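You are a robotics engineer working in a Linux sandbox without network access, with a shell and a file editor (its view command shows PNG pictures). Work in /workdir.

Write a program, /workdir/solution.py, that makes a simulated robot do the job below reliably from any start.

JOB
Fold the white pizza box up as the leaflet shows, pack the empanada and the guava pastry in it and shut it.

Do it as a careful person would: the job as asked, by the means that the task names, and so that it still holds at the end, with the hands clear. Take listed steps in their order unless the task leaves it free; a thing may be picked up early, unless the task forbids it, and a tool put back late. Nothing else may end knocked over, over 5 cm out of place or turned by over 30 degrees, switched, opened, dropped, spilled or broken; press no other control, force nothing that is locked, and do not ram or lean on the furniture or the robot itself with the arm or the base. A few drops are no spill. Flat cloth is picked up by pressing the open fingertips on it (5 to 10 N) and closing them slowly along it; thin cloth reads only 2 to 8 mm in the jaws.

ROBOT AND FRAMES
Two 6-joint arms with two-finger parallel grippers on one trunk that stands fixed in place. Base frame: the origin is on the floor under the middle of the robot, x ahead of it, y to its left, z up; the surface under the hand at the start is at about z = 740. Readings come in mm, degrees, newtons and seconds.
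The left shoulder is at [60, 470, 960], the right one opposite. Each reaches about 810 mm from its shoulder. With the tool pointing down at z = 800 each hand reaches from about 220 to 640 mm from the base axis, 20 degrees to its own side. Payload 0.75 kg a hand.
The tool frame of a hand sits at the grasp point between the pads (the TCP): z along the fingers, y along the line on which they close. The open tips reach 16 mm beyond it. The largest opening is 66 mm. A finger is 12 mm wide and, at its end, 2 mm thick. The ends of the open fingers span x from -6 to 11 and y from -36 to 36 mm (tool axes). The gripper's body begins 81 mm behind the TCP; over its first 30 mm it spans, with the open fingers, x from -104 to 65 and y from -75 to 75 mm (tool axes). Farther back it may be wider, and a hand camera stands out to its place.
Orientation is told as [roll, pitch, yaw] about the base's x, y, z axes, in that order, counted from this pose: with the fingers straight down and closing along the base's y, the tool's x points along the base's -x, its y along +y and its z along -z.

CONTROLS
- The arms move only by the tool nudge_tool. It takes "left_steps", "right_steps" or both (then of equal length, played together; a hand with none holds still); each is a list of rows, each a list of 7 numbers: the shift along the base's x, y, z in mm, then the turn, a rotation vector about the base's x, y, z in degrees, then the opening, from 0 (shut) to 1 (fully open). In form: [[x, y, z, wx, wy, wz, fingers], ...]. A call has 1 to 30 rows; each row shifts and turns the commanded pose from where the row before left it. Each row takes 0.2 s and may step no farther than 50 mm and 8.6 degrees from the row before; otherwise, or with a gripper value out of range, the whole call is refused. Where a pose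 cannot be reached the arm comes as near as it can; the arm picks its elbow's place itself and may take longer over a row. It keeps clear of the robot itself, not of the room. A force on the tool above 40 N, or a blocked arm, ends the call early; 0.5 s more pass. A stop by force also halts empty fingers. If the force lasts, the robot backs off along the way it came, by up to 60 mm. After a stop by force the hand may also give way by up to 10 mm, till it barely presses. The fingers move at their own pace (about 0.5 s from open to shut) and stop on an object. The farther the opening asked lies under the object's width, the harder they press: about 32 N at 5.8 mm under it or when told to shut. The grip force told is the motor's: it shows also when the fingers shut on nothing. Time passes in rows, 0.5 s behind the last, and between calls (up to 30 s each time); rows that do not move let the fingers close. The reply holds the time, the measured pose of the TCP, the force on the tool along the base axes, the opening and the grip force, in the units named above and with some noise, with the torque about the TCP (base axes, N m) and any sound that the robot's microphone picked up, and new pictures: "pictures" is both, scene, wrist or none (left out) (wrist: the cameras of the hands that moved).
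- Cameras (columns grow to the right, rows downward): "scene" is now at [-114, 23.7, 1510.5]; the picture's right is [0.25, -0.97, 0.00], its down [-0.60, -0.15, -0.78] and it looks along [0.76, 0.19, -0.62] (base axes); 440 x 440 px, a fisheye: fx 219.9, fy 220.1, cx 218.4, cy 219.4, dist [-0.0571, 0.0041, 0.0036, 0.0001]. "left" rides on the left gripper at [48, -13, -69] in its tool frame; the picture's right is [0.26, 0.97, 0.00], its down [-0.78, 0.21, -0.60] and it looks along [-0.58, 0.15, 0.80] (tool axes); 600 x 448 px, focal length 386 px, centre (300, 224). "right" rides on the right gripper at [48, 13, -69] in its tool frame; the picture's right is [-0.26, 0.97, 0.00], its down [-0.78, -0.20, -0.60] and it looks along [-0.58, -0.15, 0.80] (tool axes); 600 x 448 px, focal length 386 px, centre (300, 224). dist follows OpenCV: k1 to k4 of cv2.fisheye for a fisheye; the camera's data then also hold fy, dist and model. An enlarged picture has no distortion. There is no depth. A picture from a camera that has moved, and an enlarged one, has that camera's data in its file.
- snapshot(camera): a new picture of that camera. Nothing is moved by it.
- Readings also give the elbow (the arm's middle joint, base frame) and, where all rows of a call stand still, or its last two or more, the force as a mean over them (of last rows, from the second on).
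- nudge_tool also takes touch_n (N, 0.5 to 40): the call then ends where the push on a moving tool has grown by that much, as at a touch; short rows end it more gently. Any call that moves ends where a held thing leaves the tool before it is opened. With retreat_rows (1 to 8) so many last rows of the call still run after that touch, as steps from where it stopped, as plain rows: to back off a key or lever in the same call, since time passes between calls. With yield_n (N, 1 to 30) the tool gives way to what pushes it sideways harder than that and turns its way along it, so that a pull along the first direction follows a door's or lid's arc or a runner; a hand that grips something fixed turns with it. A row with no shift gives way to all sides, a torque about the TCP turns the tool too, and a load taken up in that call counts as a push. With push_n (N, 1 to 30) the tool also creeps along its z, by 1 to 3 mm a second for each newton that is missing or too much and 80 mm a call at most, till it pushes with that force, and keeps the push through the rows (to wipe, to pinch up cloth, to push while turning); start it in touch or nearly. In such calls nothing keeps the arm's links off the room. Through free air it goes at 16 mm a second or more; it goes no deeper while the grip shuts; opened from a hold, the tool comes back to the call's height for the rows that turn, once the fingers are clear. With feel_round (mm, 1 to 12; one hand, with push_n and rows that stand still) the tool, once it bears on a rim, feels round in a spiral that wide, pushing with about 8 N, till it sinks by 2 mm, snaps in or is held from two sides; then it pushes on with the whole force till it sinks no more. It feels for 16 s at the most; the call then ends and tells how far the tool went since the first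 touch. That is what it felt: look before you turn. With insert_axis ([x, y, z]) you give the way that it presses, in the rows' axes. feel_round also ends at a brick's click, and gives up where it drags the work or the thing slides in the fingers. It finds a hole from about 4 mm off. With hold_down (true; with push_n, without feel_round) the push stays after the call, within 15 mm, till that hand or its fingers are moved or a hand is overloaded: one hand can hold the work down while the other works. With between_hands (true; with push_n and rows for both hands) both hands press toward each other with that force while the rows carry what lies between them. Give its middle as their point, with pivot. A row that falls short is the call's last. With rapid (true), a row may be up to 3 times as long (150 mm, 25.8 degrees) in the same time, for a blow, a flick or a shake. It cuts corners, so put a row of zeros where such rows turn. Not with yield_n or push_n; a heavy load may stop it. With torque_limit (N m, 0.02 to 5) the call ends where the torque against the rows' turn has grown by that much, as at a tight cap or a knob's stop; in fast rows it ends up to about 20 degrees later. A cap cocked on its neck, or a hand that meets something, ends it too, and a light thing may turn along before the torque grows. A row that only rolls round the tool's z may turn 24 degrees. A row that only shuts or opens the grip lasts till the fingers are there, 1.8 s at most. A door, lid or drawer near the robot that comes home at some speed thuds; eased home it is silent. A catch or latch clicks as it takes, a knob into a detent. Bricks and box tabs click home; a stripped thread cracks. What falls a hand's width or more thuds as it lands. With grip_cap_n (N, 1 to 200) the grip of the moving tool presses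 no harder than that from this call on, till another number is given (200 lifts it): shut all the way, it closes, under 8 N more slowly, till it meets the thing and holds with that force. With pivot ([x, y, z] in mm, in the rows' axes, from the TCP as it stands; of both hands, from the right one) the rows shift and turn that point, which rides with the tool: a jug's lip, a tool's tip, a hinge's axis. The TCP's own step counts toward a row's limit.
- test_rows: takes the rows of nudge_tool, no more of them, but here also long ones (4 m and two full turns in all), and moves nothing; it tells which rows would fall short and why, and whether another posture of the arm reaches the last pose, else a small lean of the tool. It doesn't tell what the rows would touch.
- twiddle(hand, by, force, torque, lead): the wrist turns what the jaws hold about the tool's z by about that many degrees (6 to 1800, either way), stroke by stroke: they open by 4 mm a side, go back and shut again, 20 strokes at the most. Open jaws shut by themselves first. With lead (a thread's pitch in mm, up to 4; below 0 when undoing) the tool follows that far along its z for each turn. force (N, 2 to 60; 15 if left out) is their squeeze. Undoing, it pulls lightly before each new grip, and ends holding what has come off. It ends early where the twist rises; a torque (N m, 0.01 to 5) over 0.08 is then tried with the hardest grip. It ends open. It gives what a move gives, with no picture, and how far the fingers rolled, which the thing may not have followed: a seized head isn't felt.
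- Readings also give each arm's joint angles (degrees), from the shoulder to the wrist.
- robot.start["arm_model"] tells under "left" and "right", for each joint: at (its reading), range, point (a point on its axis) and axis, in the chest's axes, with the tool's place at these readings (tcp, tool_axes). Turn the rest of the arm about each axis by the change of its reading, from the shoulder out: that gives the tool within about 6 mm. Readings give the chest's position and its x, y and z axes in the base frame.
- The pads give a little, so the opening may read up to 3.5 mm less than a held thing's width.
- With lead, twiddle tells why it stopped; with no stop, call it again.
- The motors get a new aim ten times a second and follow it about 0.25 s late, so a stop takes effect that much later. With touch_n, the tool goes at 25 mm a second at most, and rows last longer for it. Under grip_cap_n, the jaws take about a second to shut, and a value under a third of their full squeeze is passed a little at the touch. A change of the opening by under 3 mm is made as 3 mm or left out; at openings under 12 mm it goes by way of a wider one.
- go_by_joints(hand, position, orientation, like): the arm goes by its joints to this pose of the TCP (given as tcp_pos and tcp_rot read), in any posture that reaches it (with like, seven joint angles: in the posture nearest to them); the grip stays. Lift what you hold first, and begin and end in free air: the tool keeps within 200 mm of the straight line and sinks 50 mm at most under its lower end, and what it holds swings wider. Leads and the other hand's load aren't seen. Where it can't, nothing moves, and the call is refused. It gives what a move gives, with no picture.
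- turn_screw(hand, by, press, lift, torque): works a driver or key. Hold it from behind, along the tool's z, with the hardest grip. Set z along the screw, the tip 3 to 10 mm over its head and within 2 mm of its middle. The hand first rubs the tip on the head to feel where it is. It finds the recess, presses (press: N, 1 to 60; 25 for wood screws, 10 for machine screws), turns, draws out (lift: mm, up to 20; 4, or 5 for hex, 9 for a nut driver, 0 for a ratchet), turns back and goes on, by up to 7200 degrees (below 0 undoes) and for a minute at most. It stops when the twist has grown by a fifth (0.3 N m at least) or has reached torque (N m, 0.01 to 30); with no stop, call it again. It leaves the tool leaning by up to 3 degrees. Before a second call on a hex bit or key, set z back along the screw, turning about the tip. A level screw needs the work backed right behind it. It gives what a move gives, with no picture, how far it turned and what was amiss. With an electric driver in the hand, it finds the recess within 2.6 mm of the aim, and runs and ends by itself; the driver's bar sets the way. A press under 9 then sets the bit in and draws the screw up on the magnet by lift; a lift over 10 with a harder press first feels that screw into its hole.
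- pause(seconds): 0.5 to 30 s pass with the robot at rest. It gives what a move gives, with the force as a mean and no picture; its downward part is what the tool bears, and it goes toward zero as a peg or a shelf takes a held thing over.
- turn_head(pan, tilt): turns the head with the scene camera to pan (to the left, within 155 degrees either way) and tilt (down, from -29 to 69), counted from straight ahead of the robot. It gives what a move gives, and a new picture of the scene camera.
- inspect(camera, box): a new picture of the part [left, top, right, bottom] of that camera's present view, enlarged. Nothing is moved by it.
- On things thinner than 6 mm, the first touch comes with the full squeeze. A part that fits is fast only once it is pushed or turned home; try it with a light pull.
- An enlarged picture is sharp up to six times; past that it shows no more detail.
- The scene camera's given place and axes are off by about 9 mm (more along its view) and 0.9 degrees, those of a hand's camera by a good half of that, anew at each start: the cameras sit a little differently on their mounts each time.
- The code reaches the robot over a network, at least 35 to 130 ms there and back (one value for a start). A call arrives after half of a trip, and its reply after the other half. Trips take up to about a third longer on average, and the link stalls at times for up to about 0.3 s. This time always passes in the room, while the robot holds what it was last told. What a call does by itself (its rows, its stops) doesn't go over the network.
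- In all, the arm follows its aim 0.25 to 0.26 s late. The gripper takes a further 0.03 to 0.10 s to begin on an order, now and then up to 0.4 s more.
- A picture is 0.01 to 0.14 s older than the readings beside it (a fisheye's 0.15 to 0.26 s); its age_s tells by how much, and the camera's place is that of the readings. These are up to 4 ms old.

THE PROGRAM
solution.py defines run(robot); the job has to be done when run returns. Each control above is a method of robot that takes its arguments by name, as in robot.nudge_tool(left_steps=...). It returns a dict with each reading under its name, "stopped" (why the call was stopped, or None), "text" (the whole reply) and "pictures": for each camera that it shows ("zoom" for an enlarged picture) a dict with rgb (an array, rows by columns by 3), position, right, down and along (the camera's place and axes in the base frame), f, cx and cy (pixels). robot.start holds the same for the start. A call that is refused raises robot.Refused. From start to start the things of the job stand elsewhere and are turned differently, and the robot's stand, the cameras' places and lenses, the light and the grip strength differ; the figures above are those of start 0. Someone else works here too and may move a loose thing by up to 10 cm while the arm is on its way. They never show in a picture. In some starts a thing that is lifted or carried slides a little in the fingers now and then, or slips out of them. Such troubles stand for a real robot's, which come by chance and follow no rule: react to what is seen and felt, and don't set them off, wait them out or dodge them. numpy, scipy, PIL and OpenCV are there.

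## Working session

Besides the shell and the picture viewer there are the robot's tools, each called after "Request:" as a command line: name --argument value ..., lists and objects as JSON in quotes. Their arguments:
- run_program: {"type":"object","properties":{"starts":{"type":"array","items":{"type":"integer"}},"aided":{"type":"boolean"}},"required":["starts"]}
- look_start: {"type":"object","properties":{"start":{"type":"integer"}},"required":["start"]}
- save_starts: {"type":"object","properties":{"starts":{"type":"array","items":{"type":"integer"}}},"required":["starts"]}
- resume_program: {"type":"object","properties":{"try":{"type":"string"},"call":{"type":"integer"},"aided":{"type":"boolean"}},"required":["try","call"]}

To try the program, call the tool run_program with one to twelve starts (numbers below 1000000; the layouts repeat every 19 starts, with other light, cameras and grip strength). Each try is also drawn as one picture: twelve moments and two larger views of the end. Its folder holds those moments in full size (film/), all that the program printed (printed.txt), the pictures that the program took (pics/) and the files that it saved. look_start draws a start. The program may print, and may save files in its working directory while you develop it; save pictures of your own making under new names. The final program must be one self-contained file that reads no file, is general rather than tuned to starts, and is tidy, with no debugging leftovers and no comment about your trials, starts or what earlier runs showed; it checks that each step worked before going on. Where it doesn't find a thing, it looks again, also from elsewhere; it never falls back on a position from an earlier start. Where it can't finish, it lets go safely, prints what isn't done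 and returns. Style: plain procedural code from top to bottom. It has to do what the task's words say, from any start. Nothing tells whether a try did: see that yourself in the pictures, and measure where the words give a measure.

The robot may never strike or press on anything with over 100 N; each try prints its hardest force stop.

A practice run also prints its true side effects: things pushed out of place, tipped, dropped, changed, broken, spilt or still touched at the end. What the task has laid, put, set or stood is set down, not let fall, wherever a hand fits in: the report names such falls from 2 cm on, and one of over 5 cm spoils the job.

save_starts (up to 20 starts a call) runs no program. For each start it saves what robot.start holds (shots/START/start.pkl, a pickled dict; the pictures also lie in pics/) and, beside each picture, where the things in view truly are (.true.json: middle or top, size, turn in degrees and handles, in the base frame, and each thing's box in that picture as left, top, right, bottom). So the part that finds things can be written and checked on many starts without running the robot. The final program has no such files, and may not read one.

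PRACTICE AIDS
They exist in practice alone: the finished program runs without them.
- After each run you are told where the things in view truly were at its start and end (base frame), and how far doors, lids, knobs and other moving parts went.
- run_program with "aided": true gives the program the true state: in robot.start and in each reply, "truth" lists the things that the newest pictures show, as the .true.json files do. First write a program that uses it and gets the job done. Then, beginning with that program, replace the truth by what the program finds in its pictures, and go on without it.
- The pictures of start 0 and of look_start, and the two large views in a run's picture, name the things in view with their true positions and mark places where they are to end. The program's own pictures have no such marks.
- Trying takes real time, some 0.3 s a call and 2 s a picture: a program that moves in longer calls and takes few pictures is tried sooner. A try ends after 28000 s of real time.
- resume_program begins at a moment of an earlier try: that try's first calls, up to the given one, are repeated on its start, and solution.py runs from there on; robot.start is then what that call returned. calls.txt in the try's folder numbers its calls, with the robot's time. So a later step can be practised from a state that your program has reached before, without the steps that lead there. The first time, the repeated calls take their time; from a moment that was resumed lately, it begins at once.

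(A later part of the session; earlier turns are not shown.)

Request:
run_program --starts '[110,111,112,113,114,115,116,117,118,121,128,124]' --aided true

```text
start 110: the program ran to its end; ended at 655 s after 295 calls; force stops 0; side effects: none; picture: runs/105_start110/film.png
truly, at the start (base frame, mm): white pizza box middle [330.0, 35.0, 741.0], turned 24.0 degrees; empanada middle [485.0, -207.0, 755.0], turned -171.0 degrees; white pizza box inside top [330.0, 37.0, 743.0], turned 24.0 degrees; guava pastry middle [491.0, -307.0, 755.0], turned 179.0 degrees; small baking sheet middle [488.0, -257.0, 744.0], turned -177.0 degrees; white pizza box right side middle [427.0, 78.0, 741.0], turned to -0.0 degrees (shut 90.0, open 0.0); white pizza box back wall middle [286.0, 137.0, 741.0], turned to -0.0 degrees (shut 90.0, open 0.0); white pizza box right back ear middle [383.0, 179.0, 741.0], turned to 0.0 degrees (shut 90.0, open 0.0); white pizza box left side middle [233.0, -7.0, 741.0], turned to 0.0 degrees (shut 90.0, open 0.0); white pizza box front wall middle [375.0, -66.0, 741.0], turned to -0.0 degrees (shut 90.0, open 0.0); white pizza box right front ear middle [472.0, -26.0, 741.0], turned to -0.0 degrees (shut 90.0, open 0.0); white pizza box wall top middle [385.0, -91.0, 741.0], turned to -0.0 degrees (shut 90.0, open 0.0); white pizza box inner wall middle [396.0, -116.0, 741.0], turned to -0.0 degrees (shut 90.0, open 0.0); white pizza box left front ear middle [278.0, -110.0, 741.0], turned to -0.0 degrees (shut 90.0, open 0.0); white pizza box lid middle [244.0, 234.0, 741.0], turned to -0.0 degrees (shut 90.0, open 0.0); white pizza box right lid wing middle [330.0, 275.0, 741.0], turned to 0.0 degrees (shut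 90.0, open 0.0)
truly, at the end (base frame, mm): white pizza box middle [329.0, 75.0, 741.0], turned 0.0 degrees; empanada middle [296.0, 69.0, 754.0], turned -93.0 degrees; white pizza box inside top [329.0, 77.0, 743.0], turned 0.0 degrees; guava pastry middle [360.0, 72.0, 754.0], turned -90.0 degrees; small baking sheet middle [489.0, -255.0, 744.0], turned -177.0 degrees; white pizza box back wall middle [329.0, 163.0, 766.0], turned to 87.4 degrees (shut 90.0, open 0.0); white pizza box right back ear middle [383.0, 159.0, 766.0], turned to 89.4 degrees (shut 90.0, open 0.0); white pizza box left back ear middle [274.0, 158.0, 766.0], turned to 89.4 degrees (shut 90.0, open 0.0); white pizza box lid middle [329.0, 82.0, 789.0], turned to 93.1 degrees (shut 90.0, open 0.0); white pizza box right lid wing middle [406.0, 80.0, 770.0], turned to 88.7 degrees (shut 90.0, open 0.0); sauce lid middle [480.0, 652.0, 754.0], turned -90.0 degrees; white pizza box left lid wing middle [251.0, 79.0, 770.0], turned to 88.2 degrees (shut 90.0, open 0.0); white pizza box right side middle [411.0, 76.0, 766.0], turned to 89.6 degrees (shut 90.0, open 0.0); white pizza box left side middle [247.0, 75.0, 766.0], turned to 89.6 degrees (shut 90.0, open 0.0); carrier lid middle [305.0, 710.0, 748.0], turned -90.0 degrees; white pizza box wall top middle [329.0, -8.0, 790.0], turned to 82.1 degrees (shut 90.0, open 0.0)
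truly, parts that move: white pizza box right side turns from 90 (shut) to 0 (open) degrees: -0 at the start, -0 to 141.8 on the way, 89.6 at the end; white pizza box back wall turns from 90 (shut) to 0 (open) degrees: -0 at the start, -0.7 to 90.6 on the way, 87.4 at the end; white pizza box right back ear turns from 90 (shut) to 0 (open) degrees: 0 at the start, -15.5 to 155.1 on the way, 89.4 at the end; white pizza box left side turns from 90 (shut) to 0 (open) degrees: 0 at the start, 0 to 146.1 on the way, 89.6 at the end; white pizza box front wall turns from 90 (shut) to 0 (open) degrees: -0 at the start, -0.1 to 90.5 on the way, 89.5 at the end; white pizza box right front ear turns from 90 (shut) to 0 (open) degrees: -0 at the start, -15.5 to 140 on the way, 89.6 at the end; white pizza box wall top turns from 90 (shut) to 0 (open) degrees: -0 at the start, -0 to 97.9 on the way, 82.1 at the end; white pizza box inner wall turns from 90 (shut) to 0 (open) degrees: -0 at the start, -0 to 110.4 on the way, 97 at the end

start 111: the program ran to its end; ended at 705 s after 320 calls; force stops 0; side effects: none; picture: runs/105_start111/film.png
truly, at the start (base frame, mm): white pizza box middle [435.0, 168.0, 741.0], turned -38.0 degrees; empanada middle [387.0, -218.0, 755.0], turned 7.0 degrees; white pizza box inside top [436.0, 170.0, 743.0], turned -38.0 degrees; guava pastry middle [385.0, -118.0, 755.0], turned -3.0 degrees; small baking sheet middle [386.0, -168.0, 744.0], turned 1.0 degrees; white pizza box inner wall middle [333.0, 38.0, 741.0], turned to 0.0 degrees (shut 90.0, open 0.0); white pizza box right front ear middle [449.0, 15.0, 741.0], turned to -0.0 degrees (shut 90.0, open 0.0); white pizza box wall top middle [350.0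, 60.0, 741.0], turned to -0.0 degrees (shut 90.0, open 0.0); white pizza box front wall middle [367.0, 81.0, 741.0], turned to -0.0 degrees (shut 90.0, open 0.0); white pizza box left side middle [352.0, 234.0, 741.0], turned to 0.0 degrees (shut 90.0, open 0.0); white pizza box left front ear middle [283.0, 145.0, 741.0], turned to -0.0 degrees (shut 90.0, open 0.0); white pizza box left back ear middle [420.0, 320.0, 741.0], turned to 0.0 degrees (shut 90.0, open 0.0); white pizza box back wall middle [504.0, 255.0, 741.0], turned to -0.0 degrees (shut 90.0, open 0.0); white pizza box right side middle [518.0, 103.0, 741.0], turned to 0.0 degrees (shut 90.0, open 0.0); white pizza box left lid wing middle [496.0, 400.0, 741.0], turned to 0.0 degrees (shut 90.0, open 0.0); white pizza box right back ear middle [586.0, 190.0, 741.0], turned to 0.0 degrees (shut 90.0, open 0.0)
truly, at the end (base frame, mm): white pizza box middle [333.0, 64.0, 741.0], turned 0.0 degrees; white pizza box inside top [333.0, 66.0, 743.0], turned 0.0 degrees; guava pastry middle [302.0, 60.0, 754.0], turned 90.0 degrees; small baking sheet middle [386.0, -165.0, 744.0], turned 1.0 degrees; white pizza box back wall middle [334.0, 152.0, 766.0], turned to 87.4 degrees (shut 90.0, open 0.0); white pizza box right back ear middle [388.0, 148.0, 766.0], turned to 89.5 degrees (shut 90.0, open 0.0); white pizza box left back ear middle [279.0, 148.0, 766.0], turned to 89.4 degrees (shut 90.0, open 0.0); white pizza box lid middle [333.0, 72.0, 789.0], turned to 92.9 degrees (shut 90.0, open 0.0); white pizza box right lid wing middle [411.0, 68.0, 770.0], turned to 88.0 degrees (shut 90.0, open 0.0); white pizza box left lid wing middle [256.0, 69.0, 770.0], turned to 88.3 degrees (shut 90.0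, open 0.0); white pizza box right side middle [415.0, 64.0, 766.0], turned to 89.6 degrees (shut 90.0, open 0.0); white pizza box wall top middle [333.0, -19.0, 790.0], turned to 89.1 degrees (shut 90.0, open 0.0); white pizza box left side middle [251.0, 65.0, 766.0], turned to 89.6 degrees (shut 90.0, open 0.0); white pizza box front wall middle [333.0, -22.0, 766.0], turned to 89.4 degrees (shut 90.0, open 0.0); white pizza box left front ear middle [280.0, -19.0, 766.0], turned to 89.6 degrees (shut 90.0, open 0.0); white pizza box inner wall middle [333.0, -15.0, 766.0], turned to 90.1 degrees (shut 90.0, open 0.0)
truly, parts that move: white pizza box inner wall turns from 90 (shut) to 0 (open) degrees: 0 at the start, 0 to 111.4 on the way, 90.1 at the end; white pizza box right front ear turns from 90 (shut) to 0 (open) degrees: -0 at the start, -9.6 to 139.9 on the way, 89.6 at the end; white pizza box wall top turns from 90 (shut) to 0 (open) degrees: -0 at the start, -0 to 97.8 on the way, 89.1 at the end; white pizza box front wall turns from 90 (shut) to 0 (open) degrees: -0 at the start, -0.2 to 90.6 on the way, 89.4 at the end; white pizza box left side turns from 90 (shut) to 0 (open) degrees: 0 at the start, 0 to 146.4 on the way, 89.6 at the end; white pizza box left front ear turns from 90 (shut) to 0 (open) degrees: -0 at the start, -27.9 to 144.9 on the way, 89.6 at the end; white pizza box left back ear turns from 90 (shut) to 0 (open) degrees: 0 at the start, -27.9 to 149.9 on the way, 89.4 at the end; white pizza box back wall turns from 90 (shut) to 0 (open) degrees: -0 at the start, -0.7 to 90.6 on the way, 87.4 at the end

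start 112: the program ran to its end; ended at 664 s after 298 calls; force stops 0; side effects: none; picture: runs/105_start112/film.png
truly, at the start (base frame, mm): white pizza box middle [393.0, 127.0, 741.0], turned -15.0 degrees; empanada middle [453.0, -205.0, 755.0], turned 84.0 degrees; white pizza box inside top [393.0, 129.0, 743.0], turned -15.0 degrees; guava pastry middle [356.0, -184.0, 755.0], turned 74.0 degrees; small baking sheet middle [404.0, -195.0, 744.0], turned 78.0 degrees; white pizza box inner wall middle [351.0, -32.0, 741.0], turned to 0.0 degrees (shut 90.0, open 0.0); white pizza box wall top middle [358.0, -6.0, 741.0], turned to -0.0 degrees (shut 90.0, open 0.0); white pizza box front wall middle [365.0, 20.0, 741.0], turned to -0.0 degrees (shut 90.0, open 0.0); white pizza box left front ear middle [262.0, 45.0, 741.0], turned to -0.0 degrees (shut 90.0, open 0.0); white pizza box right front ear middle [466.0, -8.0, 741.0], turned to -0.0 degrees (shut 90.0, open 0.0); white pizza box left side middle [290.0, 154.0, 741.0], turned to 0.0 degrees (shut 90.0, open 0.0); white pizza box left back ear middle [318.0, 261.0, 741.0], turned to 0.0 degrees (shut 90.0, open 0.0); white pizza box back wall middle [421.0, 235.0, 741.0], turned to -0.0 degrees (shut 90.0, open 0.0); white pizza box right side middle [495.0, 101.0, 741.0], turned to 0.0 degrees (shut 90.0, open 0.0); white pizza box right back ear middle [523.0, 207.0, 741.0], turned to 0.0 degrees (shut 90.0, open 0.0); white pizza box left lid wing middle [356.0, 364.0, 741.0], turned to 0.0 degrees (shut 90.0, open 0.0)
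truly, at the end (base frame, mm): white pizza box middle [324.0, 67.0, 741.0], turned -1.0 degrees; empanada middle [357.0, 68.0, 754.0], turned 92.0 degrees; white pizza box inside top [324.0, 69.0, 743.0], turned -1.0 degrees; guava pastry middle [293.0, 69.0, 754.0], turned 90.0 degrees; small baking sheet middle [404.0, -195.0, 744.0], turned 78.0 degrees; white pizza box back wall middle [325.0, 155.0, 766.0], turned to 87.4 degrees (shut 90.0, open 0.0); white pizza box right back ear middle [380.0, 150.0, 766.0], turned to 89.4 degrees (shut 90.0, open 0.0); white pizza box left back ear middle [271.0, 152.0, 766.0], turned to 89.4 degrees (shut 90.0, open 0.0); white pizza box lid middle [324.0, 74.0, 789.0], turned to 92.8 degrees (shut 90.0, open 0.0); white pizza box right lid wing middle [402.0, 70.0, 771.0], turned to 88.1 degrees (shut 90.0, open 0.0); white pizza box left lid wing middle [246.0, 73.0, 771.0], turned to 87.8 degrees (shut 90.0, open 0.0); white pizza box right side middle [406.0, 66.0, 766.0], turned to 89.5 degrees (shut 90.0, open 0.0); white pizza box left side middle [242.0, 69.0, 766.0], turned to 89.5 degrees (shut 90.0, open 0.0); sauce lid middle [380.0, 702.0, 754.0], turned -90.0 degrees; white pizza box wall top middle [322.0, -16.0, 790.0], turned to 80.1 degrees (shut 90.0, open 0.0); white pizza box front wall middle [322.0, -20.0, 766.0], turned to 89.5 degrees (shut 90.0, open 0.0)
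truly, parts that move: white pizza box inner wall turns from 90 (shut) to 0 (open) degrees: 0 at the start, 0 to 110.7 on the way, 98.9 at the end; white pizza box wall top turns from 90 (shut) to 0 (open) degrees: -0 at the start, -0 to 98.4 on the way, 80.1 at the end; white pizza box front wall turns from 90 (shut) to 0 (open) degrees: -0 at the start, -0.1 to 90.5 on the way, 89.5 at the end; white pizza box left front ear turns from 90 (shut) to 0 (open) degrees: -0 at the start, -27.9 to 141.2 on the way, 89.6 at the end; white pizza box right front ear turns from 90 (shut) to 0 (open) degrees: -0 at the start, -10.3 to 142.3 on the way, 89.6 at the end; white pizza box left side turns from 90 (shut) to 0 (open) degrees: 0 at the start, 0 to 146.3 on the way, 89.5 at the end; white pizza box left back ear turns from 90 (shut) to 0 (open) degrees: 0 at the start, -27.9 to 144.6 on the way, 89.4 at the end; white pizza box back wall turns from 90 (shut) to 0 (open) degrees: -0 at the start, -0.4 to 90.6 on the way, 87.4 at the end

start 113: the program ran to its end; ended at 613 s after 284 calls; force stops 0; side effects: none; picture: runs/105_start113/film.png
truly, at the start (base frame, mm): white pizza box middle [351.0, 103.0, 741.0], turned -34.0 degrees; empanada middle [499.0, -194.0, 755.0], turned -105.0 degrees; white pizza box inside top [352.0, 105.0, 743.0], turned -34.0 degrees; guava pastry middle [592.0, -230.0, 755.0], turned -115.0 degrees; white pizza box left side middle [263.0, 162.0, 741.0], turned to 0.0 degrees (shut 90.0, open 0.0); white pizza box front wall middle [290.0, 11.0, 741.0], turned to -0.0 degrees (shut 90.0, open 0.0); white pizza box back wall middle [413.0, 195.0, 741.0], turned to -0.0 degrees (shut 90.0, open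 0.0); white pizza box right side middle [439.0, 45.0, 741.0], turned to 0.0 degrees (shut 90.0, open 0.0); white pizza box wall top middle [275.0, -12.0, 741.0], turned to -0.0 degrees (shut 90.0, open 0.0); white pizza box left back ear middle [324.0, 253.0, 741.0], turned to 0.0 degrees (shut 90.0, open 0.0); white pizza box inner wall middle [260.0, -34.0, 741.0], turned to 0.0 degrees (shut 90.0, open 0.0); white pizza box right front ear middle [377.0, -49.0, 741.0], turned to -0.0 degrees (shut 90.0, open 0.0); white pizza box right back ear middle [500.0, 137.0, 741.0], turned to 0.0 degrees (shut 90.0, open 0.0); white pizza box lid middle [471.0, 283.0, 741.0], turned to 0.0 degrees (shut 90.0, open 0.0); white pizza box left lid wing middle [393.0, 339.0, 741.0], turned to 0.0 degrees (shut 90.0, open 0.0); white pizza box right lid wing middle [552.0, 233.0, 741.0], turned to 0.0 degrees (shut 90.0, open 0.0)
truly, at the end (base frame, mm): white pizza box middle [325.0, 74.0, 741.0], turned 0.0 degrees; empanada middle [289.0, 73.0, 754.0], turned -92.0 degrees; white pizza box inside top [325.0, 76.0, 743.0], turned 0.0 degrees; guava pastry middle [357.0, 73.0, 754.0], turned -89.0 degrees; white pizza box back wall middle [325.0, 162.0, 766.0], turned to 87.4 degrees (shut 90.0, open 0.0); white pizza box right back ear middle [380.0, 158.0, 766.0], turned to 89.4 degrees (shut 90.0, open 0.0); white pizza box left back ear middle [270.0, 157.0, 766.0], turned to 89.4 degrees (shut 90.0, open 0.0); small baking sheet middle [546.0, -212.0, 744.0], turned -111.0 degrees; white pizza box lid middle [325.0, 81.0, 788.0], turned to 93.4 degrees (shut 90.0, open 0.0); white pizza box right lid wing middle [403.0, 78.0, 770.0], turned to 87.8 degrees (shut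 90.0, open 0.0); white pizza box left lid wing middle [248.0, 78.0, 770.0], turned to 88.8 degrees (shut 90.0, open 0.0); white pizza box right side middle [407.0, 74.0, 766.0], turned to 89.6 degrees (shut 90.0, open 0.0); white pizza box left side middle [244.0, 73.0, 766.0], turned to 89.6 degrees (shut 90.0, open 0.0); white pizza box wall top middle [326.0, -10.0, 790.0], turned to 89.7 degrees (shut 90.0, open 0.0); white pizza box front wall middle [326.0, -13.0, 766.0], turned to 89.4 degrees (shut 90.0, open 0.0); sauce lid middle [480.0, 702.0, 754.0], turned -90.0 degrees
truly, parts that move: white pizza box left side turns from 90 (shut) to 0 (open) degrees: 0 at the start, 0 to 145.5 on the way, 89.6 at the end; white pizza box front wall turns from 90 (shut) to 0 (open) degrees: -0 at the start, -0.1 to 90.5 on the way, 89.4 at the end; white pizza box back wall turns from 90 (shut) to 0 (open) degrees: -0 at the start, -0.7 to 90.6 on the way, 87.4 at the end; white pizza box right side turns from 90 (shut) to 0 (open) degrees: 0 at the start, 0 to 141.7 on the way, 89.6 at the end; white pizza box wall top turns from 90 (shut) to 0 (open) degrees: -0 at the start, -0 to 97.7 on the way, 89.7 at the end; white pizza box left back ear turns from 90 (shut) to 0 (open) degrees: 0 at the start, -26.1 to 149.6 on the way, 89.4 at the end; white pizza box inner wall turns from 90 (shut) to 0 (open) degrees: 0 at the start, 0 to 111.1 on the way, 89.4 at the end; white pizza box right front ear turns from 90 (shut) to 0 (open) degrees: -0 at the start, -14.9 to 141 on the way, 89.6 at the end

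start 114: the program ran to its end; ended at 665 s after 304 calls; force stops 0; side effects: empanada was dropped, not set down; empanada was let fall 6 cm into its place; picture: runs/105_start114/film.png
truly, at the start (base frame, mm): white pizza box middle [483.0, 73.0, 741.0], turned -9.0 degrees; empanada middle [377.0, -240.0, 755.0], turned -78.0 degrees; white pizza box inside top [484.0, 75.0, 743.0], turned -9.0 degrees; guava pastry middle [477.0, -230.0, 755.0], turned -88.0 degrees; white pizza box left side middle [379.0, 90.0, 741.0], turned to 0.0 degrees (shut 90.0, open 0.0); white pizza box left back ear middle [397.0, 199.0, 741.0], turned to 0.0 degrees (shut 90.0, open 0.0); white pizza box left front ear middle [361.0, -21.0, 741.0], turned to -0.0 degrees (shut 90.0, open 0.0); small baking sheet middle [427.0, -235.0, 744.0], turned -84.0 degrees; white pizza box inner wall middle [457.0, -90.0, 741.0], turned to 0.0 degrees (shut 90.0, open 0.0); white pizza box back wall middle [501.0, 183.0, 741.0], turned to -0.0 degrees (shut 90.0, open 0.0); white pizza box wall top middle [461.0, -63.0, 741.0], turned to -0.0 degrees (shut 90.0, open 0.0); white pizza box front wall middle [466.0, -36.0, 741.0], turned to -0.0 degrees (shut 90.0, open 0.0); white pizza box left lid wing middle [425.0, 305.0, 741.0], turned to 0.0 degrees (shut 90.0, open 0.0); white pizza box lid middle [518.0, 287.0, 741.0], turned to 0.0 degrees (shut 90.0, open 0.0); white pizza box right side middle [588.0, 56.0, 741.0], turned to 0.0 degrees (shut 90.0, open 0.0); white pizza box right back ear middle [605.0, 165.0, 741.0], turned to 0.0 degrees (shut 90.0, open 0.0)
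truly, at the end (base frame, mm): white pizza box middle [330.0, 78.0, 741.0], turned -2.0 degrees; empanada middle [292.0, -61.0, 751.0], turned -69.0 degrees; white pizza box inside top [330.0, 79.0, 743.0], turned -2.0 degrees; guava pastry middle [477.0, -229.0, 755.0], turned -88.0 degrees; white pizza box lid flap middle [338.0, 356.0, 839.0], turned to 71.9 degrees (shut 90.0, open 0.0); small baking sheet middle [427.0, -235.0, 744.0], turned -84.0 degrees; white pizza box left lid wing middle [259.0, 282.0, 802.0], turned to 88.6 degrees (shut 90.0, open 0.0); white pizza box lid middle [336.0, 285.0, 784.0], turned to 17.3 degrees (shut 90.0, open 0.0); white pizza box right lid wing middle [413.0, 278.0, 802.0], turned to 89.4 degrees (shut 90.0, open 0.0); sauce lid middle [480.0, 652.0, 754.0], turned -90.0 degrees; carrier lid middle [305.0, 710.0, 748.0], turned -90.0 degrees; drying board middle [485.0, 690.0, 751.0], turned -90.0 degrees; sauce tub middle [480.0, 728.0, 763.0], turned -90.0 degrees; pot divider middle [535.0, 690.0, 766.0], turned -90.0 degrees; white pizza box wall top middle [328.0, -6.0, 790.0], turned to 79.8 degrees (shut 90.0, open 0.0); white pizza box front wall middle [328.0, -9.0, 766.0], turned to 89.5 degrees (shut 90.0, open 0.0)
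truly, parts that move: white pizza box left side turns from 90 (shut) to 0 (open) degrees: 0 at the start, 0 to 147 on the way, 88.7 at the end; white pizza box left back ear turns from 90 (shut) to 0 (open) degrees: 0 at the start, -28.9 to 144.5 on the way, 85.1 at the end; white pizza box left front ear turns from 90 (shut) to 0 (open) degrees: -0 at the start, -29 to 145.9 on the way, 89.6 at the end; white pizza box inner wall turns from 90 (shut) to 0 (open) degrees: 0 at the start, 0 to 110.2 on the way, 99.2 at the end; white pizza box back wall turns from 90 (shut) to 0 (open) degrees: -0 at the start, -1.1 to 67.3 on the way, 8.6 at the end; white pizza box wall top turns from 90 (shut) to 0 (open) degrees: -0 at the start, -0 to 97.3 on the way, 79.8 at the end; white pizza box front wall turns from 90 (shut) to 0 (open) degrees: -0 at the start, -0.1 to 90.5 on the way, 89.5 at the end; white pizza box left lid wing turns from 90 (shut) to 0 (open) degrees: 0 at the start, -0.2 to 149.9 on the way, 88.6 at the end

start 115: the program ran to its end; ended at 602 s after 276 calls; force stops 0; side effects: none; picture: runs/105_start115/film.png
truly, at the start (base frame, mm): white pizza box middle [360.0, 139.0, 742.0], turned 0.0 degrees; empanada middle [306.0, -127.0, 755.0], turned -86.0 degrees; white pizza box inside top [360.0, 140.0, 743.0], turned 0.0 degrees; guava pastry middle [406.0, -131.0, 755.0], turned -96.0 degrees; small baking sheet middle [356.0, -129.0, 744.0], turned -92.0 degrees; white pizza box inner wall middle [360.0, -27.0, 742.0], turned to 0.0 degrees (shut 90.0, open 0.0); white pizza box wall top middle [360.0, 0.0, 742.0], turned to -0.0 degrees (shut 90.0, open 0.0); white pizza box front wall middle [360.0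, 28.0, 742.0], turned to -0.0 degrees (shut 90.0, open 0.0); white pizza box back wall middle [359.0, 249.0, 741.0], turned to 0.0 degrees (shut 90.0, open 0.0); white pizza box left front ear middle [255.0, 26.0, 742.0], turned to 0.0 degrees (shut 90.0, open 0.0); white pizza box right back ear middle [465.0, 249.0, 742.0], turned to 0.0 degrees (shut 90.0, open 0.0); white pizza box right side middle [465.0, 139.0, 742.0], turned to -0.0 degrees (shut 90.0, open 0.0); white pizza box left back ear middle [254.0, 248.0, 741.0], turned to 0.0 degrees (shut 90.0, open 0.0); white pizza box right front ear middle [466.0, 27.0, 742.0], turned to -0.0 degrees (shut 90.0, open 0.0); white pizza box left side middle [254.0, 138.0, 742.0], turned to -0.0 degrees (shut 90.0, open 0.0); white pizza box lid middle [359.0, 355.0, 741.0], turned to 0.0 degrees (shut 90.0, open 0.0)
truly, at the end (base frame, mm): white pizza box middle [335.0, 75.0, 741.0], turned -1.0 degrees; empanada middle [301.0, 72.0, 754.0], turned -94.0 degrees; white pizza box inside top [335.0, 77.0, 743.0], turned -1.0 degrees; guava pastry middle [366.0, 68.0, 754.0], turned -92.0 degrees; white pizza box back wall middle [337.0, 162.0, 766.0], turned to 87.5 degrees (shut 90.0, open 0.0); white pizza box left back ear middle [283.0, 160.0, 766.0], turned to 89.4 degrees (shut 90.0, open 0.0); white pizza box right back ear middle [392.0, 156.0, 766.0], turned to 90.8 degrees (shut 90.0, open 0.0); small baking sheet middle [359.0, -129.0, 744.0], turned -92.0 degrees; white pizza box lid middle [335.0, 82.0, 789.0], turned to 92.5 degrees (shut 90.0, open 0.0); white pizza box left lid wing middle [258.0, 81.0, 771.0], turned to 88.9 degrees (shut 90.0, open 0.0); white pizza box right lid wing middle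 [413.0, 77.0, 771.0], turned to 88.4 degrees (shut 90.0, open 0.0); white pizza box left side middle [253.0, 77.0, 766.0], turned to 89.4 degrees (shut 90.0, open 0.0); white pizza box right side middle [417.0, 73.0, 766.0], turned to 89.6 degrees (shut 90.0, open 0.0); pizza box leaflet middle [679.0, 229.0, 873.0], turned -95.0 degrees; white pizza box wall top middle [333.0, -9.0, 790.0], turned to 81.3 degrees (shut 90.0, open 0.0); white pizza box front wall middle [333.0, -12.0, 766.0], turned to 89.5 degrees (shut 90.0, open 0.0)
truly, parts that move: white pizza box inner wall turns from 90 (shut) to 0 (open) degrees: 0 at the start, 0 to 110.9 on the way, 97.8 at the end; white pizza box wall top turns from 90 (shut) to 0 (open) degrees: -0 at the start, -0 to 97.9 on the way, 81.3 at the end; white pizza box front wall turns from 90 (shut) to 0 (open) degrees: -0 at the start, -0.2 to 90.4 on the way, 89.5 at the end; white pizza box back wall turns from 90 (shut) to 0 (open) degrees: 0 at the start, -0.2 to 90.6 on the way, 87.5 at the end; white pizza box left front ear turns from 90 (shut) to 0 (open) degrees: 0 at the start, -26.9 to 139.4 on the way, 89.7 at the end; white pizza box right back ear turns from 90 (shut) to 0 (open) degrees: 0 at the start, -14.2 to 158.3 on the way, 90.8 at the end; white pizza box right side turns from 90 (shut) to 0 (open) degrees: -0 at the start, -0 to 141.3 on the way, 89.6 at the end; white pizza box left back ear turns from 90 (shut) to 0 (open) degrees: 0 at the start, -26.9 to 147.6 on the way, 89.4 at the end

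start 116: the program ran to its end; ended at 661 s after 296 calls; force stops 0; side effects: none; picture: runs/105_start116/film.png
truly, at the start (base frame, mm): white pizza box middle [339.0, 140.0, 741.0], turned -11.0 degrees; empanada middle [414.0, -205.0, 755.0], turned -71.0 degrees; white pizza box inside top [339.0, 142.0, 743.0], turned -11.0 degrees; guava pastry middle [511.0, -183.0, 755.0], turned -81.0 degrees; small baking sheet middle [463.0, -194.0, 744.0], turned -77.0 degrees; white pizza box inner wall middle [307.0, -22.0, 741.0], turned to 0.0 degrees (shut 90.0, open 0.0); white pizza box front wall middle [317.0, 31.0, 741.0], turned to -0.0 degrees (shut 90.0, open 0.0); white pizza box left side middle [235.0, 160.0, 741.0], turned to 0.0 degrees (shut 90.0, open 0.0); white pizza box right front ear middle [420.0, 9.0, 741.0], turned to -0.0 degrees (shut 90.0, open 0.0); white pizza box wall top middle [312.0, 4.0, 741.0], turned to -0.0 degrees (shut 90.0, open 0.0); white pizza box right side middle [442.0, 120.0, 741.0], turned to 0.0 degrees (shut 90.0, open 0.0); white pizza box back wall middle [360.0, 249.0, 741.0], turned to -0.0 degrees (shut 90.0, open 0.0); white pizza box left back ear middle [256.0, 268.0, 741.0], turned to 0.0 degrees (shut 90.0, open 0.0); white pizza box right back ear middle [463.0, 228.0, 741.0], turned to 0.0 degrees (shut 90.0, open 0.0); white pizza box lid middle [380.0, 352.0, 741.0], turned to 0.0 degrees (shut 90.0, open 0.0); white pizza box left lid wing middle [287.0, 374.0, 741.0], turned to 0.0 degrees (shut 90.0, open 0.0)
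truly, at the end (base frame, mm): white pizza box middle [321.0, 67.0, 741.0], turned 0.0 degrees; empanada middle [288.0, 73.0, 754.0], turned -93.0 degrees; white pizza box inside top [321.0, 69.0, 743.0], turned 0.0 degrees; guava pastry middle [353.0, 75.0, 754.0], turned -90.0 degrees; small baking sheet middle [463.0, -194.0, 744.0], turned -77.0 degrees; white pizza box back wall middle [321.0, 155.0, 766.0], turned to 87.5 degrees (shut 90.0, open 0.0); white pizza box right back ear middle [376.0, 151.0, 766.0], turned to 90.1 degrees (shut 90.0, open 0.0); white pizza box left back ear middle [267.0, 151.0, 766.0], turned to 89.4 degrees (shut 90.0, open 0.0); white pizza box lid middle [321.0, 74.0, 787.0], turned to 93.9 degrees (shut 90.0, open 0.0); white pizza box right lid wing middle [399.0, 72.0, 769.0], turned to 88.2 degrees (shut 90.0, open 0.0); white pizza box left lid wing middle [244.0, 71.0, 769.0], turned to 88.1 degrees (shut 90.0, open 0.0); white pizza box right side middle [403.0, 68.0, 766.0], turned to 89.6 degrees (shut 90.0, open 0.0); white pizza box wall top middle [322.0, -16.0, 790.0], turned to 80.1 degrees (shut 90.0, open 0.0); white pizza box left side middle [240.0, 67.0, 766.0], turned to 89.6 degrees (shut 90.0, open 0.0); white pizza box front wall middle [322.0, -19.0, 766.0], turned to 89.5 degrees (shut 90.0, open 0.0); sauce lid middle [430.0, 702.0, 754.0], turned -90.0 degrees
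truly, parts that move: white pizza box inner wall turns from 90 (shut) to 0 (open) degrees: 0 at the start, 0 to 110.9 on the way, 98.9 at the end; white pizza box front wall turns from 90 (shut) to 0 (open) degrees: -0 at the start, -0.2 to 90.5 on the way, 89.5 at the end; white pizza box left side turns from 90 (shut) to 0 (open) degrees: 0 at the start, 0 to 145.8 on the way, 89.6 at the end; white pizza box right front ear turns from 90 (shut) to 0 (open) degrees: -0 at the start, -16.7 to 141.7 on the way, 89.6 at the end; white pizza box wall top turns from 90 (shut) to 0 (open) degrees: -0 at the start, -0 to 97.4 on the way, 80.1 at the end; white pizza box right side turns from 90 (shut) to 0 (open) degrees: 0 at the start, 0 to 142.1 on the way, 89.6 at the end; white pizza box back wall turns from 90 (shut) to 0 (open) degrees: -0 at the start, -1 to 90.6 on the way, 87.5 at the end; white pizza box left back ear turns from 90 (shut) to 0 (open) degrees: 0 at the start, -26.8 to 146.2 on the way, 89.4 at the end

start 117: the program ran to its end; ended at 626 s after 275 calls; force stops 0; side effects: none; picture: runs/105_start117/film.png
truly, at the start (base frame, mm): white pizza box middle [281.0, 93.0, 741.0], turned -1.0 degrees; empanada middle [441.0, -219.0, 755.0], turned 102.0 degrees; white pizza box inside top [281.0, 94.0, 743.0], turned -1.0 degrees; guava pastry middle [342.0, -230.0, 755.0], turned 92.0 degrees; white pizza box right side middle [386.0, 91.0, 741.0], turned to 0.0 degrees (shut 90.0, open 0.0); white pizza box right front ear middle [384.0, -21.0, 741.0], turned to -0.0 degrees (shut 90.0, open 0.0); white pizza box right back ear middle [388.0, 201.0, 741.0], turned to 0.0 degrees (shut 90.0, open 0.0); white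 pizza box front wall middle [279.0, -18.0, 741.0], turned to -0.0 degrees (shut 90.0, open 0.0); white pizza box back wall middle [282.0, 204.0, 741.0], turned to -0.0 degrees (shut 90.0, open 0.0); white pizza box wall top middle [278.0, -45.0, 741.0], turned to -0.0 degrees (shut 90.0, open 0.0); white pizza box inner wall middle [278.0, -72.0, 741.0], turned to 0.0 degrees (shut 90.0, open 0.0); small baking sheet middle [392.0, -224.0, 744.0], turned 96.0 degrees; pizza box leaflet middle [627.0, 37.0, 873.0], turned -91.0 degrees; white pizza box right lid wing middle [380.0, 311.0, 741.0], turned to 0.0 degrees (shut 90.0, open 0.0); white pizza box lid middle [284.0, 309.0, 741.0], turned to 0.0 degrees (shut 90.0, open 0.0); white pizza box lid flap middle [286.0, 410.0, 741.0], turned to 0.0 degrees (shut 90.0, open 0.0)
truly, at the end (base frame, mm): white pizza box middle [328.0, 75.0, 741.0], turned -3.0 degrees; empanada middle [358.0, 74.0, 754.0], turned 88.0 degrees; white pizza box inside top [328.0, 77.0, 743.0], turned -3.0 degrees; small baking sheet middle [399.0, -223.0, 744.0], turned 96.0 degrees; white pizza box back wall middle [332.0, 163.0, 766.0], turned to 87.5 degrees (shut 90.0, open 0.0); white pizza box right back ear middle [386.0, 156.0, 766.0], turned to 90.2 degrees (shut 90.0, open 0.0); white pizza box left back ear middle [277.0, 161.0, 766.0], turned to 89.4 degrees (shut 90.0, open 0.0); white pizza box lid middle [328.0, 82.0, 788.0], turned to 93.3 degrees (shut 90.0, open 0.0); white pizza box right lid wing middle [405.0, 76.0, 770.0], turned to 88.9 degrees (shut 90.0, open 0.0); white pizza box left lid wing middle [250.0, 83.0, 770.0], turned to 87.9 degrees (shut 90.0, open 0.0); white pizza box right side middle [409.0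, 72.0, 766.0], turned to 89.6 degrees (shut 90.0, open 0.0); white pizza box left side middle [246.0, 79.0, 766.0], turned to 89.6 degrees (shut 90.0, open 0.0); sauce lid middle [380.0, 702.0, 754.0], turned -90.0 degrees; white pizza box wall top middle [324.0, -8.0, 790.0], turned to 83.3 degrees (shut 90.0, open 0.0); white pizza box front wall middle [324.0, -12.0, 766.0], turned to 89.4 degrees (shut 90.0, open 0.0); white pizza box right front ear middle [376.0, -10.0, 766.0], turned to 89.6 degrees (shut 90.0, open 0.0)
truly, parts that move: white pizza box right side turns from 90 (shut) to 0 (open) degrees: 0 at the start, 0 to 141.6 on the way, 89.6 at the end; white pizza box right front ear turns from 90 (shut) to 0 (open) degrees: -0 at the start, -14.7 to 141.3 on the way, 89.6 at the end; white pizza box right back ear turns from 90 (shut) to 0 (open) degrees: 0 at the start, -14.7 to 155.9 on the way, 90.2 at the end; white pizza box front wall turns from 90 (shut) to 0 (open) degrees: -0 at the start, -0.1 to 90.6 on the way, 89.4 at the end; white pizza box back wall turns from 90 (shut) to 0 (open) degrees: -0 at the start, -0.6 to 90.7 on the way, 87.5 at the end; white pizza box wall top turns from 90 (shut) to 0 (open) degrees: -0 at the start, -0 to 98.4 on the way, 83.3 at the end; white pizza box inner wall turns from 90 (shut) to 0 (open) degrees: 0 at the start, 0 to 111 on the way, 95.8 at the end; white pizza box right lid wing turns from 90 (shut) to 0 (open) degrees: 0 at the start, 0 to 150.8 on the way, 88.9 at the end

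start 118: the program ran to its end; ended at 636 s after 285 calls; force stops 0; side effects: none; picture: runs/105_start118/film.png
truly, at the start (base frame, mm): white pizza box middle [292.0, 44.0, 741.0], turned 35.0 degrees; empanada middle [334.0, -317.0, 755.0], turned -65.0 degrees; white pizza box inside top [291.0, 45.0, 743.0], turned 35.0 degrees; guava pastry middle [428.0, -285.0, 755.0], turned -75.0 degrees; white pizza box left side middle [206.0, -17.0, 741.0], turned to 0.0 degrees (shut 90.0, open 0.0); white pizza box front wall middle [356.0, -47.0, 741.0], turned to -0.0 degrees (shut 90.0, open 0.0); white pizza box wall top middle [371.0, -69.0, 741.0], turned to -0.0 degrees (shut 90.0, open 0.0); white pizza box left front ear middle [270.0, -109.0, 741.0], turned to -0.0 degrees (shut 90.0, open 0.0); white pizza box right side middle [379.0, 105.0, 741.0], turned to -0.0 degrees (shut 90.0, open 0.0); white pizza box back wall middle [228.0, 135.0, 741.0], turned to -0.0 degrees (shut 90.0, open 0.0); white pizza box inner wall middle [387.0, -91.0, 741.0], turned to -0.0 degrees (shut 90.0, open 0.0); white pizza box right front ear middle [443.0, 13.0, 741.0], turned to -0.0 degrees (shut 90.0, open 0.0); small baking sheet middle [381.0, -301.0, 744.0], turned -71.0 degrees; white pizza box right back ear middle [315.0, 195.0, 741.0], turned to 0.0 degrees (shut 90.0, open 0.0); white pizza box lid middle [168.0, 221.0, 741.0], turned to -0.0 degrees (shut 90.0, open 0.0); pizza box leaflet middle [629.0, 5.0, 873.0], turned -92.0 degrees
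truly, at the end (base frame, mm): white pizza box middle [323.0, 83.0, 741.0], turned -1.0 degrees; white pizza box inside top [323.0, 85.0, 743.0], turned -1.0 degrees; guava pastry middle [355.0, 80.0, 754.0], turned -92.0 degrees; small baking sheet middle [386.0, -300.0, 744.0], turned -71.0 degrees; white pizza box back wall middle [325.0, 171.0, 766.0], turned to 87.4 degrees (shut 90.0, open 0.0); white pizza box right back ear middle [380.0, 166.0, 766.0], turned to 89.5 degrees (shut 90.0, open 0.0); white pizza box left back ear middle [270.0, 168.0, 766.0], turned to 89.4 degrees (shut 90.0, open 0.0); sauce lid middle [430.0, 602.0, 754.0], turned -90.0 degrees; white pizza box lid middle [323.0, 90.0, 788.0], turned to 93.8 degrees (shut 90.0, open 0.0); drying board middle [435.0, 640.0, 751.0], turned -90.0 degrees; carrier lid middle [255.0, 660.0, 748.0], turned -90.0 degrees; white pizza box right lid wing middle [401.0, 86.0, 769.0], turned to 88.5 degrees (shut 90.0, open 0.0); white pizza box left lid wing middle [246.0, 89.0, 769.0], turned to 88.6 degrees (shut 90.0, open 0.0); sauce tub middle [430.0, 678.0, 763.0], turned -90.0 degrees; white pizza box right side middle [405.0, 81.0, 766.0], turned to 89.6 degrees (shut 90.0, open 0.0); white pizza box left side middle [241.0, 85.0, 766.0], turned to 89.6 degrees (shut 90.0, open 0.0)
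truly, parts that move: white pizza box left side turns from 90 (shut) to 0 (open) degrees: 0 at the start, 0 to 148.1 on the way, 89.6 at the end; white pizza box front wall turns from 90 (shut) to 0 (open) degrees: -0 at the start, -0.1 to 90.5 on the way, 89.4 at the end; white pizza box wall top turns from 90 (shut) to 0 (open) degrees: -0 at the start, -0 to 98.4 on the way, 82.8 at the end; white pizza box left front ear turns from 90 (shut) to 0 (open) degrees: -0 at the start, -34 to 142.9 on the way, 89.6 at the end; white pizza box right side turns from 90 (shut) to 0 (open) degrees: -0 at the start, -0 to 141.7 on the way, 89.6 at the end; white pizza box back wall turns from 90 (shut) to 0 (open) degrees: -0 at the start, -0.7 to 90.5 on the way, 87.4 at the end; white pizza box inner wall turns from 90 (shut) to 0 (open) degrees: -0 at the start, -0 to 110.9 on the way, 96.2 at the end; white pizza box right front ear turns from 90 (shut) to 0 (open) degrees: -0 at the start, -14.9 to 141.4 on the way, 89.7 at the end

start 121: the program ran to its end; ended at 624 s after 309 calls; force stops 0; side effects: none; picture: runs/105_start121/film.png
truly, at the start (base frame, mm): white pizza box middle [339.0, 181.0, 741.0], turned -19.0 degrees; empanada middle [492.0, -68.0, 755.0], turned 139.0 degrees; white pizza box inside top [339.0, 183.0, 743.0], turned -19.0 degrees; guava pastry middle [418.0, -136.0, 755.0], turned 129.0 degrees; white pizza box back wall middle [375.0, 286.0, 741.0], turned to -0.0 degrees (shut 90.0, open 0.0); white pizza box right back ear middle [474.0, 251.0, 741.0], turned to 0.0 degrees (shut 90.0, open 0.0); white pizza box lid middle [409.0, 386.0, 741.0], turned to 0.0 degrees (shut 90.0, open 0.0); white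 pizza box left back ear middle [275.0, 320.0, 741.0], turned to 0.0 degrees (shut 90.0, open 0.0); white pizza box right side middle [439.0, 147.0, 741.0], turned to 0.0 degrees (shut 90.0, open 0.0); white pizza box right lid wing middle [501.0, 358.0, 741.0], turned to 0.0 degrees (shut 90.0, open 0.0); white pizza box left side middle [239.0, 216.0, 741.0], turned to 0.0 degrees (shut 90.0, open 0.0); white pizza box left lid wing middle [320.0, 420.0, 741.0], turned to 0.0 degrees (shut 90.0, open 0.0); white pizza box inner wall middle [285.0, 25.0, 741.0], turned to 0.0 degrees (shut 90.0, open 0.0); white pizza box wall top middle [294.0, 51.0, 741.0], turned to -0.0 degrees (shut 90.0, open 0.0); white pizza box front wall middle [303.0, 77.0, 741.0], turned to -0.0 degrees (shut 90.0, open 0.0); white pizza box lid flap middle [442.0, 481.0, 741.0], turned to 0.0 degrees (shut 90.0, open 0.0)
truly, at the end (base frame, mm): white pizza box middle [334.0, 78.0, 741.0], turned -2.0 degrees; empanada middle [365.0, 74.0, 754.0], turned 90.0 degrees; white pizza box inside top [334.0, 80.0, 743.0], turned -2.0 degrees; guava pastry middle [302.0, 81.0, 754.0], turned 89.0 degrees; white pizza box lid flap middle [342.0, 351.0, 848.0], turned to 70.6 degrees (shut 90.0, open 0.0); white pizza box lid middle [340.0, 284.0, 789.0], turned to 20.2 degrees (shut 90.0, open 0.0); white pizza box right lid wing middle [417.0, 275.0, 806.0], turned to 89.4 degrees (shut 90.0, open 0.0); white pizza box left lid wing middle [262.0, 280.0, 806.0], turned to 87.2 degrees (shut 90.0, open 0.0); small baking sheet middle [457.0, -100.0, 744.0], turned 132.0 degrees; white pizza box wall top middle [332.0, -5.0, 790.0], turned to 80.2 degrees (shut 90.0, open 0.0); sauce lid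 middle [480.0, 752.0, 754.0], turned -90.0 degrees; white pizza box front wall middle [331.0, -8.0, 766.0], turned to 89.5 degrees (shut 90.0, open 0.0); white pizza box back wall middle [337.0, 189.0, 745.0], turned to 8.9 degrees (shut 90.0, open 0.0); white pizza box right front ear middle [384.0, -6.0, 766.0], turned to 89.9 degrees (shut 90.0, open 0.0); white pizza box inner wall middle [332.0, -1.0, 767.0], turned to 98.9 degrees (shut 90.0, open 0.0); white pizza box left front ear middle [279.0, -3.0, 766.0], turned to 89.9 degrees (shut 90.0, open 0.0)
truly, parts that move: white pizza box back wall turns from 90 (shut) to 0 (open) degrees: -0 at the start, -0.5 to 76.7 on the way, 8.9 at the end; white pizza box right back ear turns from 90 (shut) to 0 (open) degrees: 0 at the start, -10.6 to 161.1 on the way, 95.2 at the end; white pizza box lid turns from 90 (shut) to 0 (open) degrees: 0 at the start, -0.2 to 90.5 on the way, 20.2 at the end; white pizza box left back ear turns from 90 (shut) to 0 (open) degrees: 0 at the start, -29.2 to 146.1 on the way, 86.1 at the end; white pizza box right side turns from 90 (shut) to 0 (open) degrees: 0 at the start, 0 to 139.6 on the way, 88.6 at the end; white pizza box right lid wing turns from 90 (shut) to 0 (open) degrees: 0 at the start, 0 to 151.1 on the way, 89.4 at the end; white pizza box left side turns from 90 (shut) to 0 (open) degrees: 0 at the start, 0 to 147 on the way, 88.5 at the end; white pizza box left lid wing turns from 90 (shut) to 0 (open) degrees: 0 at the start, 0 to 147.7 on the way, 87.2 at the end

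start 128: the program ran to its end; ended at 752 s after 338 calls; force stops 1, the hardest at 40 N; side effects: none; picture: runs/105_start128/film.png
truly, at the start (base frame, mm): white pizza box middle [499.0, 170.0, 741.0], turned -13.0 degrees; empanada middle [415.0, -122.0, 755.0], turned -108.0 degrees; white pizza box inside top [500.0, 172.0, 743.0], turned -13.0 degrees; guava pastry middle [506.0, -162.0, 755.0], turned -118.0 degrees; small baking sheet middle [460.0, -142.0, 744.0], turned -114.0 degrees; white pizza box left back ear middle [422.0, 301.0, 741.0], turned to 0.0 degrees (shut 90.0, open 0.0); white pizza box left side middle [397.0, 194.0, 741.0], turned to 0.0 degrees (shut 90.0, open 0.0); white pizza box inner wall middle [461.0, 9.0, 741.0], turned to 0.0 degrees (shut 90.0, open 0.0); white pizza box left front ear middle [371.0, 85.0, 741.0], turned to -0.0 degrees (shut 90.0, open 0.0); white pizza box wall top middle [468.0, 35.0, 741.0], turned to -0.0 degrees (shut 90.0, open 0.0); white pizza box back wall middle [525.0, 278.0, 741.0], turned to -0.0 degrees (shut 90.0, open 0.0); white pizza box left lid wing middle [457.0, 405.0, 741.0], turned to 0.0 degrees (shut 90.0, open 0.0); white pizza box front wall middle [474.0, 62.0, 741.0], turned to -0.0 degrees (shut 90.0, open 0.0); white pizza box lid middle [549.0, 380.0, 741.0], turned to 0.0 degrees (shut 90.0, open 0.0); white pizza box right back ear middle [627.0, 253.0, 741.0], turned to 0.0 degrees (shut 90.0, open 0.0); white pizza box right side middle [602.0, 146.0, 741.0], turned to 0.0 degrees (shut 90.0, open 0.0)
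truly, at the end (base frame, mm): white pizza box middle [329.0, 69.0, 741.0], turned -1.0 degrees; empanada middle [296.0, 69.0, 754.0], turned -92.0 degrees; white pizza box inside top [329.0, 71.0, 743.0], turned -1.0 degrees; guava pastry middle [360.0, 67.0, 754.0], turned -93.0 degrees; white pizza box back wall middle [331.0, 157.0, 766.0], turned to 87.4 degrees (shut 90.0, open 0.0); white pizza box left back ear middle [276.0, 154.0, 766.0], turned to 89.4 degrees (shut 90.0, open 0.0); white pizza box right back ear middle [386.0, 152.0, 766.0], turned to 89.4 degrees (shut 90.0, open 0.0); small baking sheet middle [456.0, -156.0, 744.0], turned -107.0 degrees; white pizza box lid middle [329.0, 77.0, 789.0], turned to 92.9 degrees (shut 90.0, open 0.0); white pizza box left lid wing middle [252.0, 75.0, 770.0], turned to 89.2 degrees (shut 90.0, open 0.0); white pizza box right lid wing middle [407.0, 72.0, 770.0], turned to 87.8 degrees (shut 90.0, open 0.0); white pizza box left side middle [247.0, 71.0, 766.0], turned to 89.6 degrees (shut 90.0, open 0.0); white pizza box right side middle [411.0, 68.0, 766.0], turned to 89.6 degrees (shut 90.0, open 0.0); white pizza box wall top middle [327.0, -14.0, 790.0], turned to 81.0 degrees (shut 90.0, open 0.0); white pizza box front wall middle [327.0, -17.0, 766.0], turned to 89.5 degrees (shut 90.0, open 0.0); white pizza box right front ear middle [380.0, -15.0, 766.0], turned to 89.6 degrees (shut 90.0, open 0.0)
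truly, parts that move: white pizza box left back ear turns from 90 (shut) to 0 (open) degrees: 0 at the start, -57.5 to 150.9 on the way, 89.4 at the end; white pizza box left side turns from 90 (shut) to 0 (open) degrees: 0 at the start, -6 to 154.3 on the way, 89.6 at the end; white pizza box inner wall turns from 90 (shut) to 0 (open) degrees: 0 at the start, 0 to 110.8 on the way, 98.1 at the end; white pizza box left front ear turns from 90 (shut) to 0 (open) degrees: -0 at the start, -57.5 to 148.7 on the way, 89.6 at the end; white pizza box wall top turns from 90 (shut) to 0 (open) degrees: -0 at the start, -0.1 to 98.4 on the way, 81 at the end; white pizza box back wall turns from 90 (shut) to 0 (open) degrees: -0 at the start, -0.3 to 90.5 on the way, 87.4 at the end; white pizza box left lid wing turns from 90 (shut) to 0 (open) degrees: 0 at the start, 0 to 151.5 on the way, 89.2 at the end; white pizza box front wall turns from 90 (shut) to 0 (open) degrees: -0 at the start, -0.2 to 91 on the way, 89.5 at the end

start 124: the program ran to its end; ended at 659 s after 305 calls; force stops 0; side effects: none; picture: runs/105_start124/film.png
truly, at the start (base frame, mm): white pizza box middle [367.0, 1.0, 741.0], turned 6.0 degrees; empanada middle [392.0, -307.0, 755.0], turned 102.0 degrees; white pizza box inside top [367.0, 3.0, 743.0], turned 6.0 degrees; guava pastry middle [292.0, -318.0, 755.0], turned 92.0 degrees; small baking sheet middle [342.0, -313.0, 744.0], turned 96.0 degrees; white pizza box left side middle [262.0, -11.0, 741.0], turned to 0.0 degrees (shut 90.0, open 0.0); white pizza box inner wall middle [386.0, -163.0, 741.0], turned to 0.0 degrees (shut 90.0, open 0.0); white pizza box left back ear middle [250.0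, 99.0, 741.0], turned to 0.0 degrees (shut 90.0, open 0.0); white pizza box wall top middle [383.0, -136.0, 741.0], turned to -0.0 degrees (shut 90.0, open 0.0); white pizza box back wall middle [355.0, 111.0, 741.0], turned to -0.0 degrees (shut 90.0, open 0.0); white pizza box left front ear middle [275.0, -123.0, 741.0], turned to -0.0 degrees (shut 90.0, open 0.0); white pizza box front wall middle [380.0, -109.0, 741.0], turned to -0.0 degrees (shut 90.0, open 0.0); white pizza box right front ear middle [485.0, -99.0, 741.0], turned to -0.0 degrees (shut 90.0, open 0.0); white pizza box right side middle [472.0, 13.0, 741.0], turned to 0.0 degrees (shut 90.0, open 0.0); white pizza box left lid wing middle [248.0, 208.0, 741.0], turned to 0.0 degrees (shut 90.0, open 0.0); white pizza box right back ear middle [460.0, 122.0, 741.0], turned to 0.0 degrees (shut 90.0, open 0.0)
truly, at the end (base frame, mm): white pizza box middle [326.0, 70.0, 741.0], turned 1.0 degrees; white pizza box inside top [326.0, 72.0, 743.0], turned 1.0 degrees; small baking sheet middle [353.0, -310.0, 744.0], turned 96.0 degrees; white pizza box back wall middle [325.0, 158.0, 766.0], turned to 87.3 degrees (shut 90.0, open 0.0); white pizza box right back ear middle [380.0, 154.0, 766.0], turned to 89.4 degrees (shut 90.0, open 0.0); sauce lid middle [380.0, 602.0, 754.0], turned -90.0 degrees; white pizza box left back ear middle [270.0, 153.0, 766.0], turned to 89.4 degrees (shut 90.0, open 0.0); pot divider middle [435.0, 640.0, 766.0], turned -90.0 degrees; drying board middle [385.0, 640.0, 751.0], turned -90.0 degrees; white pizza box lid middle [326.0, 77.0, 790.0], turned to 92.4 degrees (shut 90.0, open 0.0); sauce tub middle [380.0, 678.0, 763.0], turned -90.0 degrees; white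 pizza box right lid wing middle [403.0, 75.0, 771.0], turned to 88.1 degrees (shut 90.0, open 0.0); white pizza box right side middle [407.0, 71.0, 766.0], turned to 89.6 degrees (shut 90.0, open 0.0); white pizza box left lid wing middle [248.0, 73.0, 771.0], turned to 88.8 degrees (shut 90.0, open 0.0); carrier lid middle [205.0, 660.0, 748.0], turned -90.0 degrees; white pizza box left side middle [244.0, 69.0, 766.0], turned to 89.6 degrees (shut 90.0, open 0.0)
truly, parts that move: white pizza box left side turns from 90 (shut) to 0 (open) degrees: 0 at the start, 0 to 146.9 on the way, 89.6 at the end; white pizza box inner wall turns from 90 (shut) to 0 (open) degrees: 0 at the start, 0 to 111.2 on the way, 98.1 at the end; white pizza box left back ear turns from 90 (shut) to 0 (open) degrees: 0 at the start, -28.4 to 146.2 on the way, 89.4 at the end; white pizza box wall top turns from 90 (shut) to 0 (open) degrees: -0 at the start, -0 to 97.6 on the way, 80.9 at the end; white pizza box back wall turns from 90 (shut) to 0 (open) degrees: -0 at the start, -0.4 to 90.5 on the way, 87.3 at the end; white pizza box left front ear turns from 90 (shut) to 0 (open) degrees: -0 at the start, -28.4 to 142.8 on the way, 89.7 at the end; white pizza box front wall turns from 90 (shut) to 0 (open) degrees: -0 at the start, -0.1 to 90.7 on the way, 89.5 at the end; white pizza box right front ear turns from 90 (shut) to 0 (open) degrees: -0 at the start, -14.7 to 141.3 on the way, 89.7 at the end
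```

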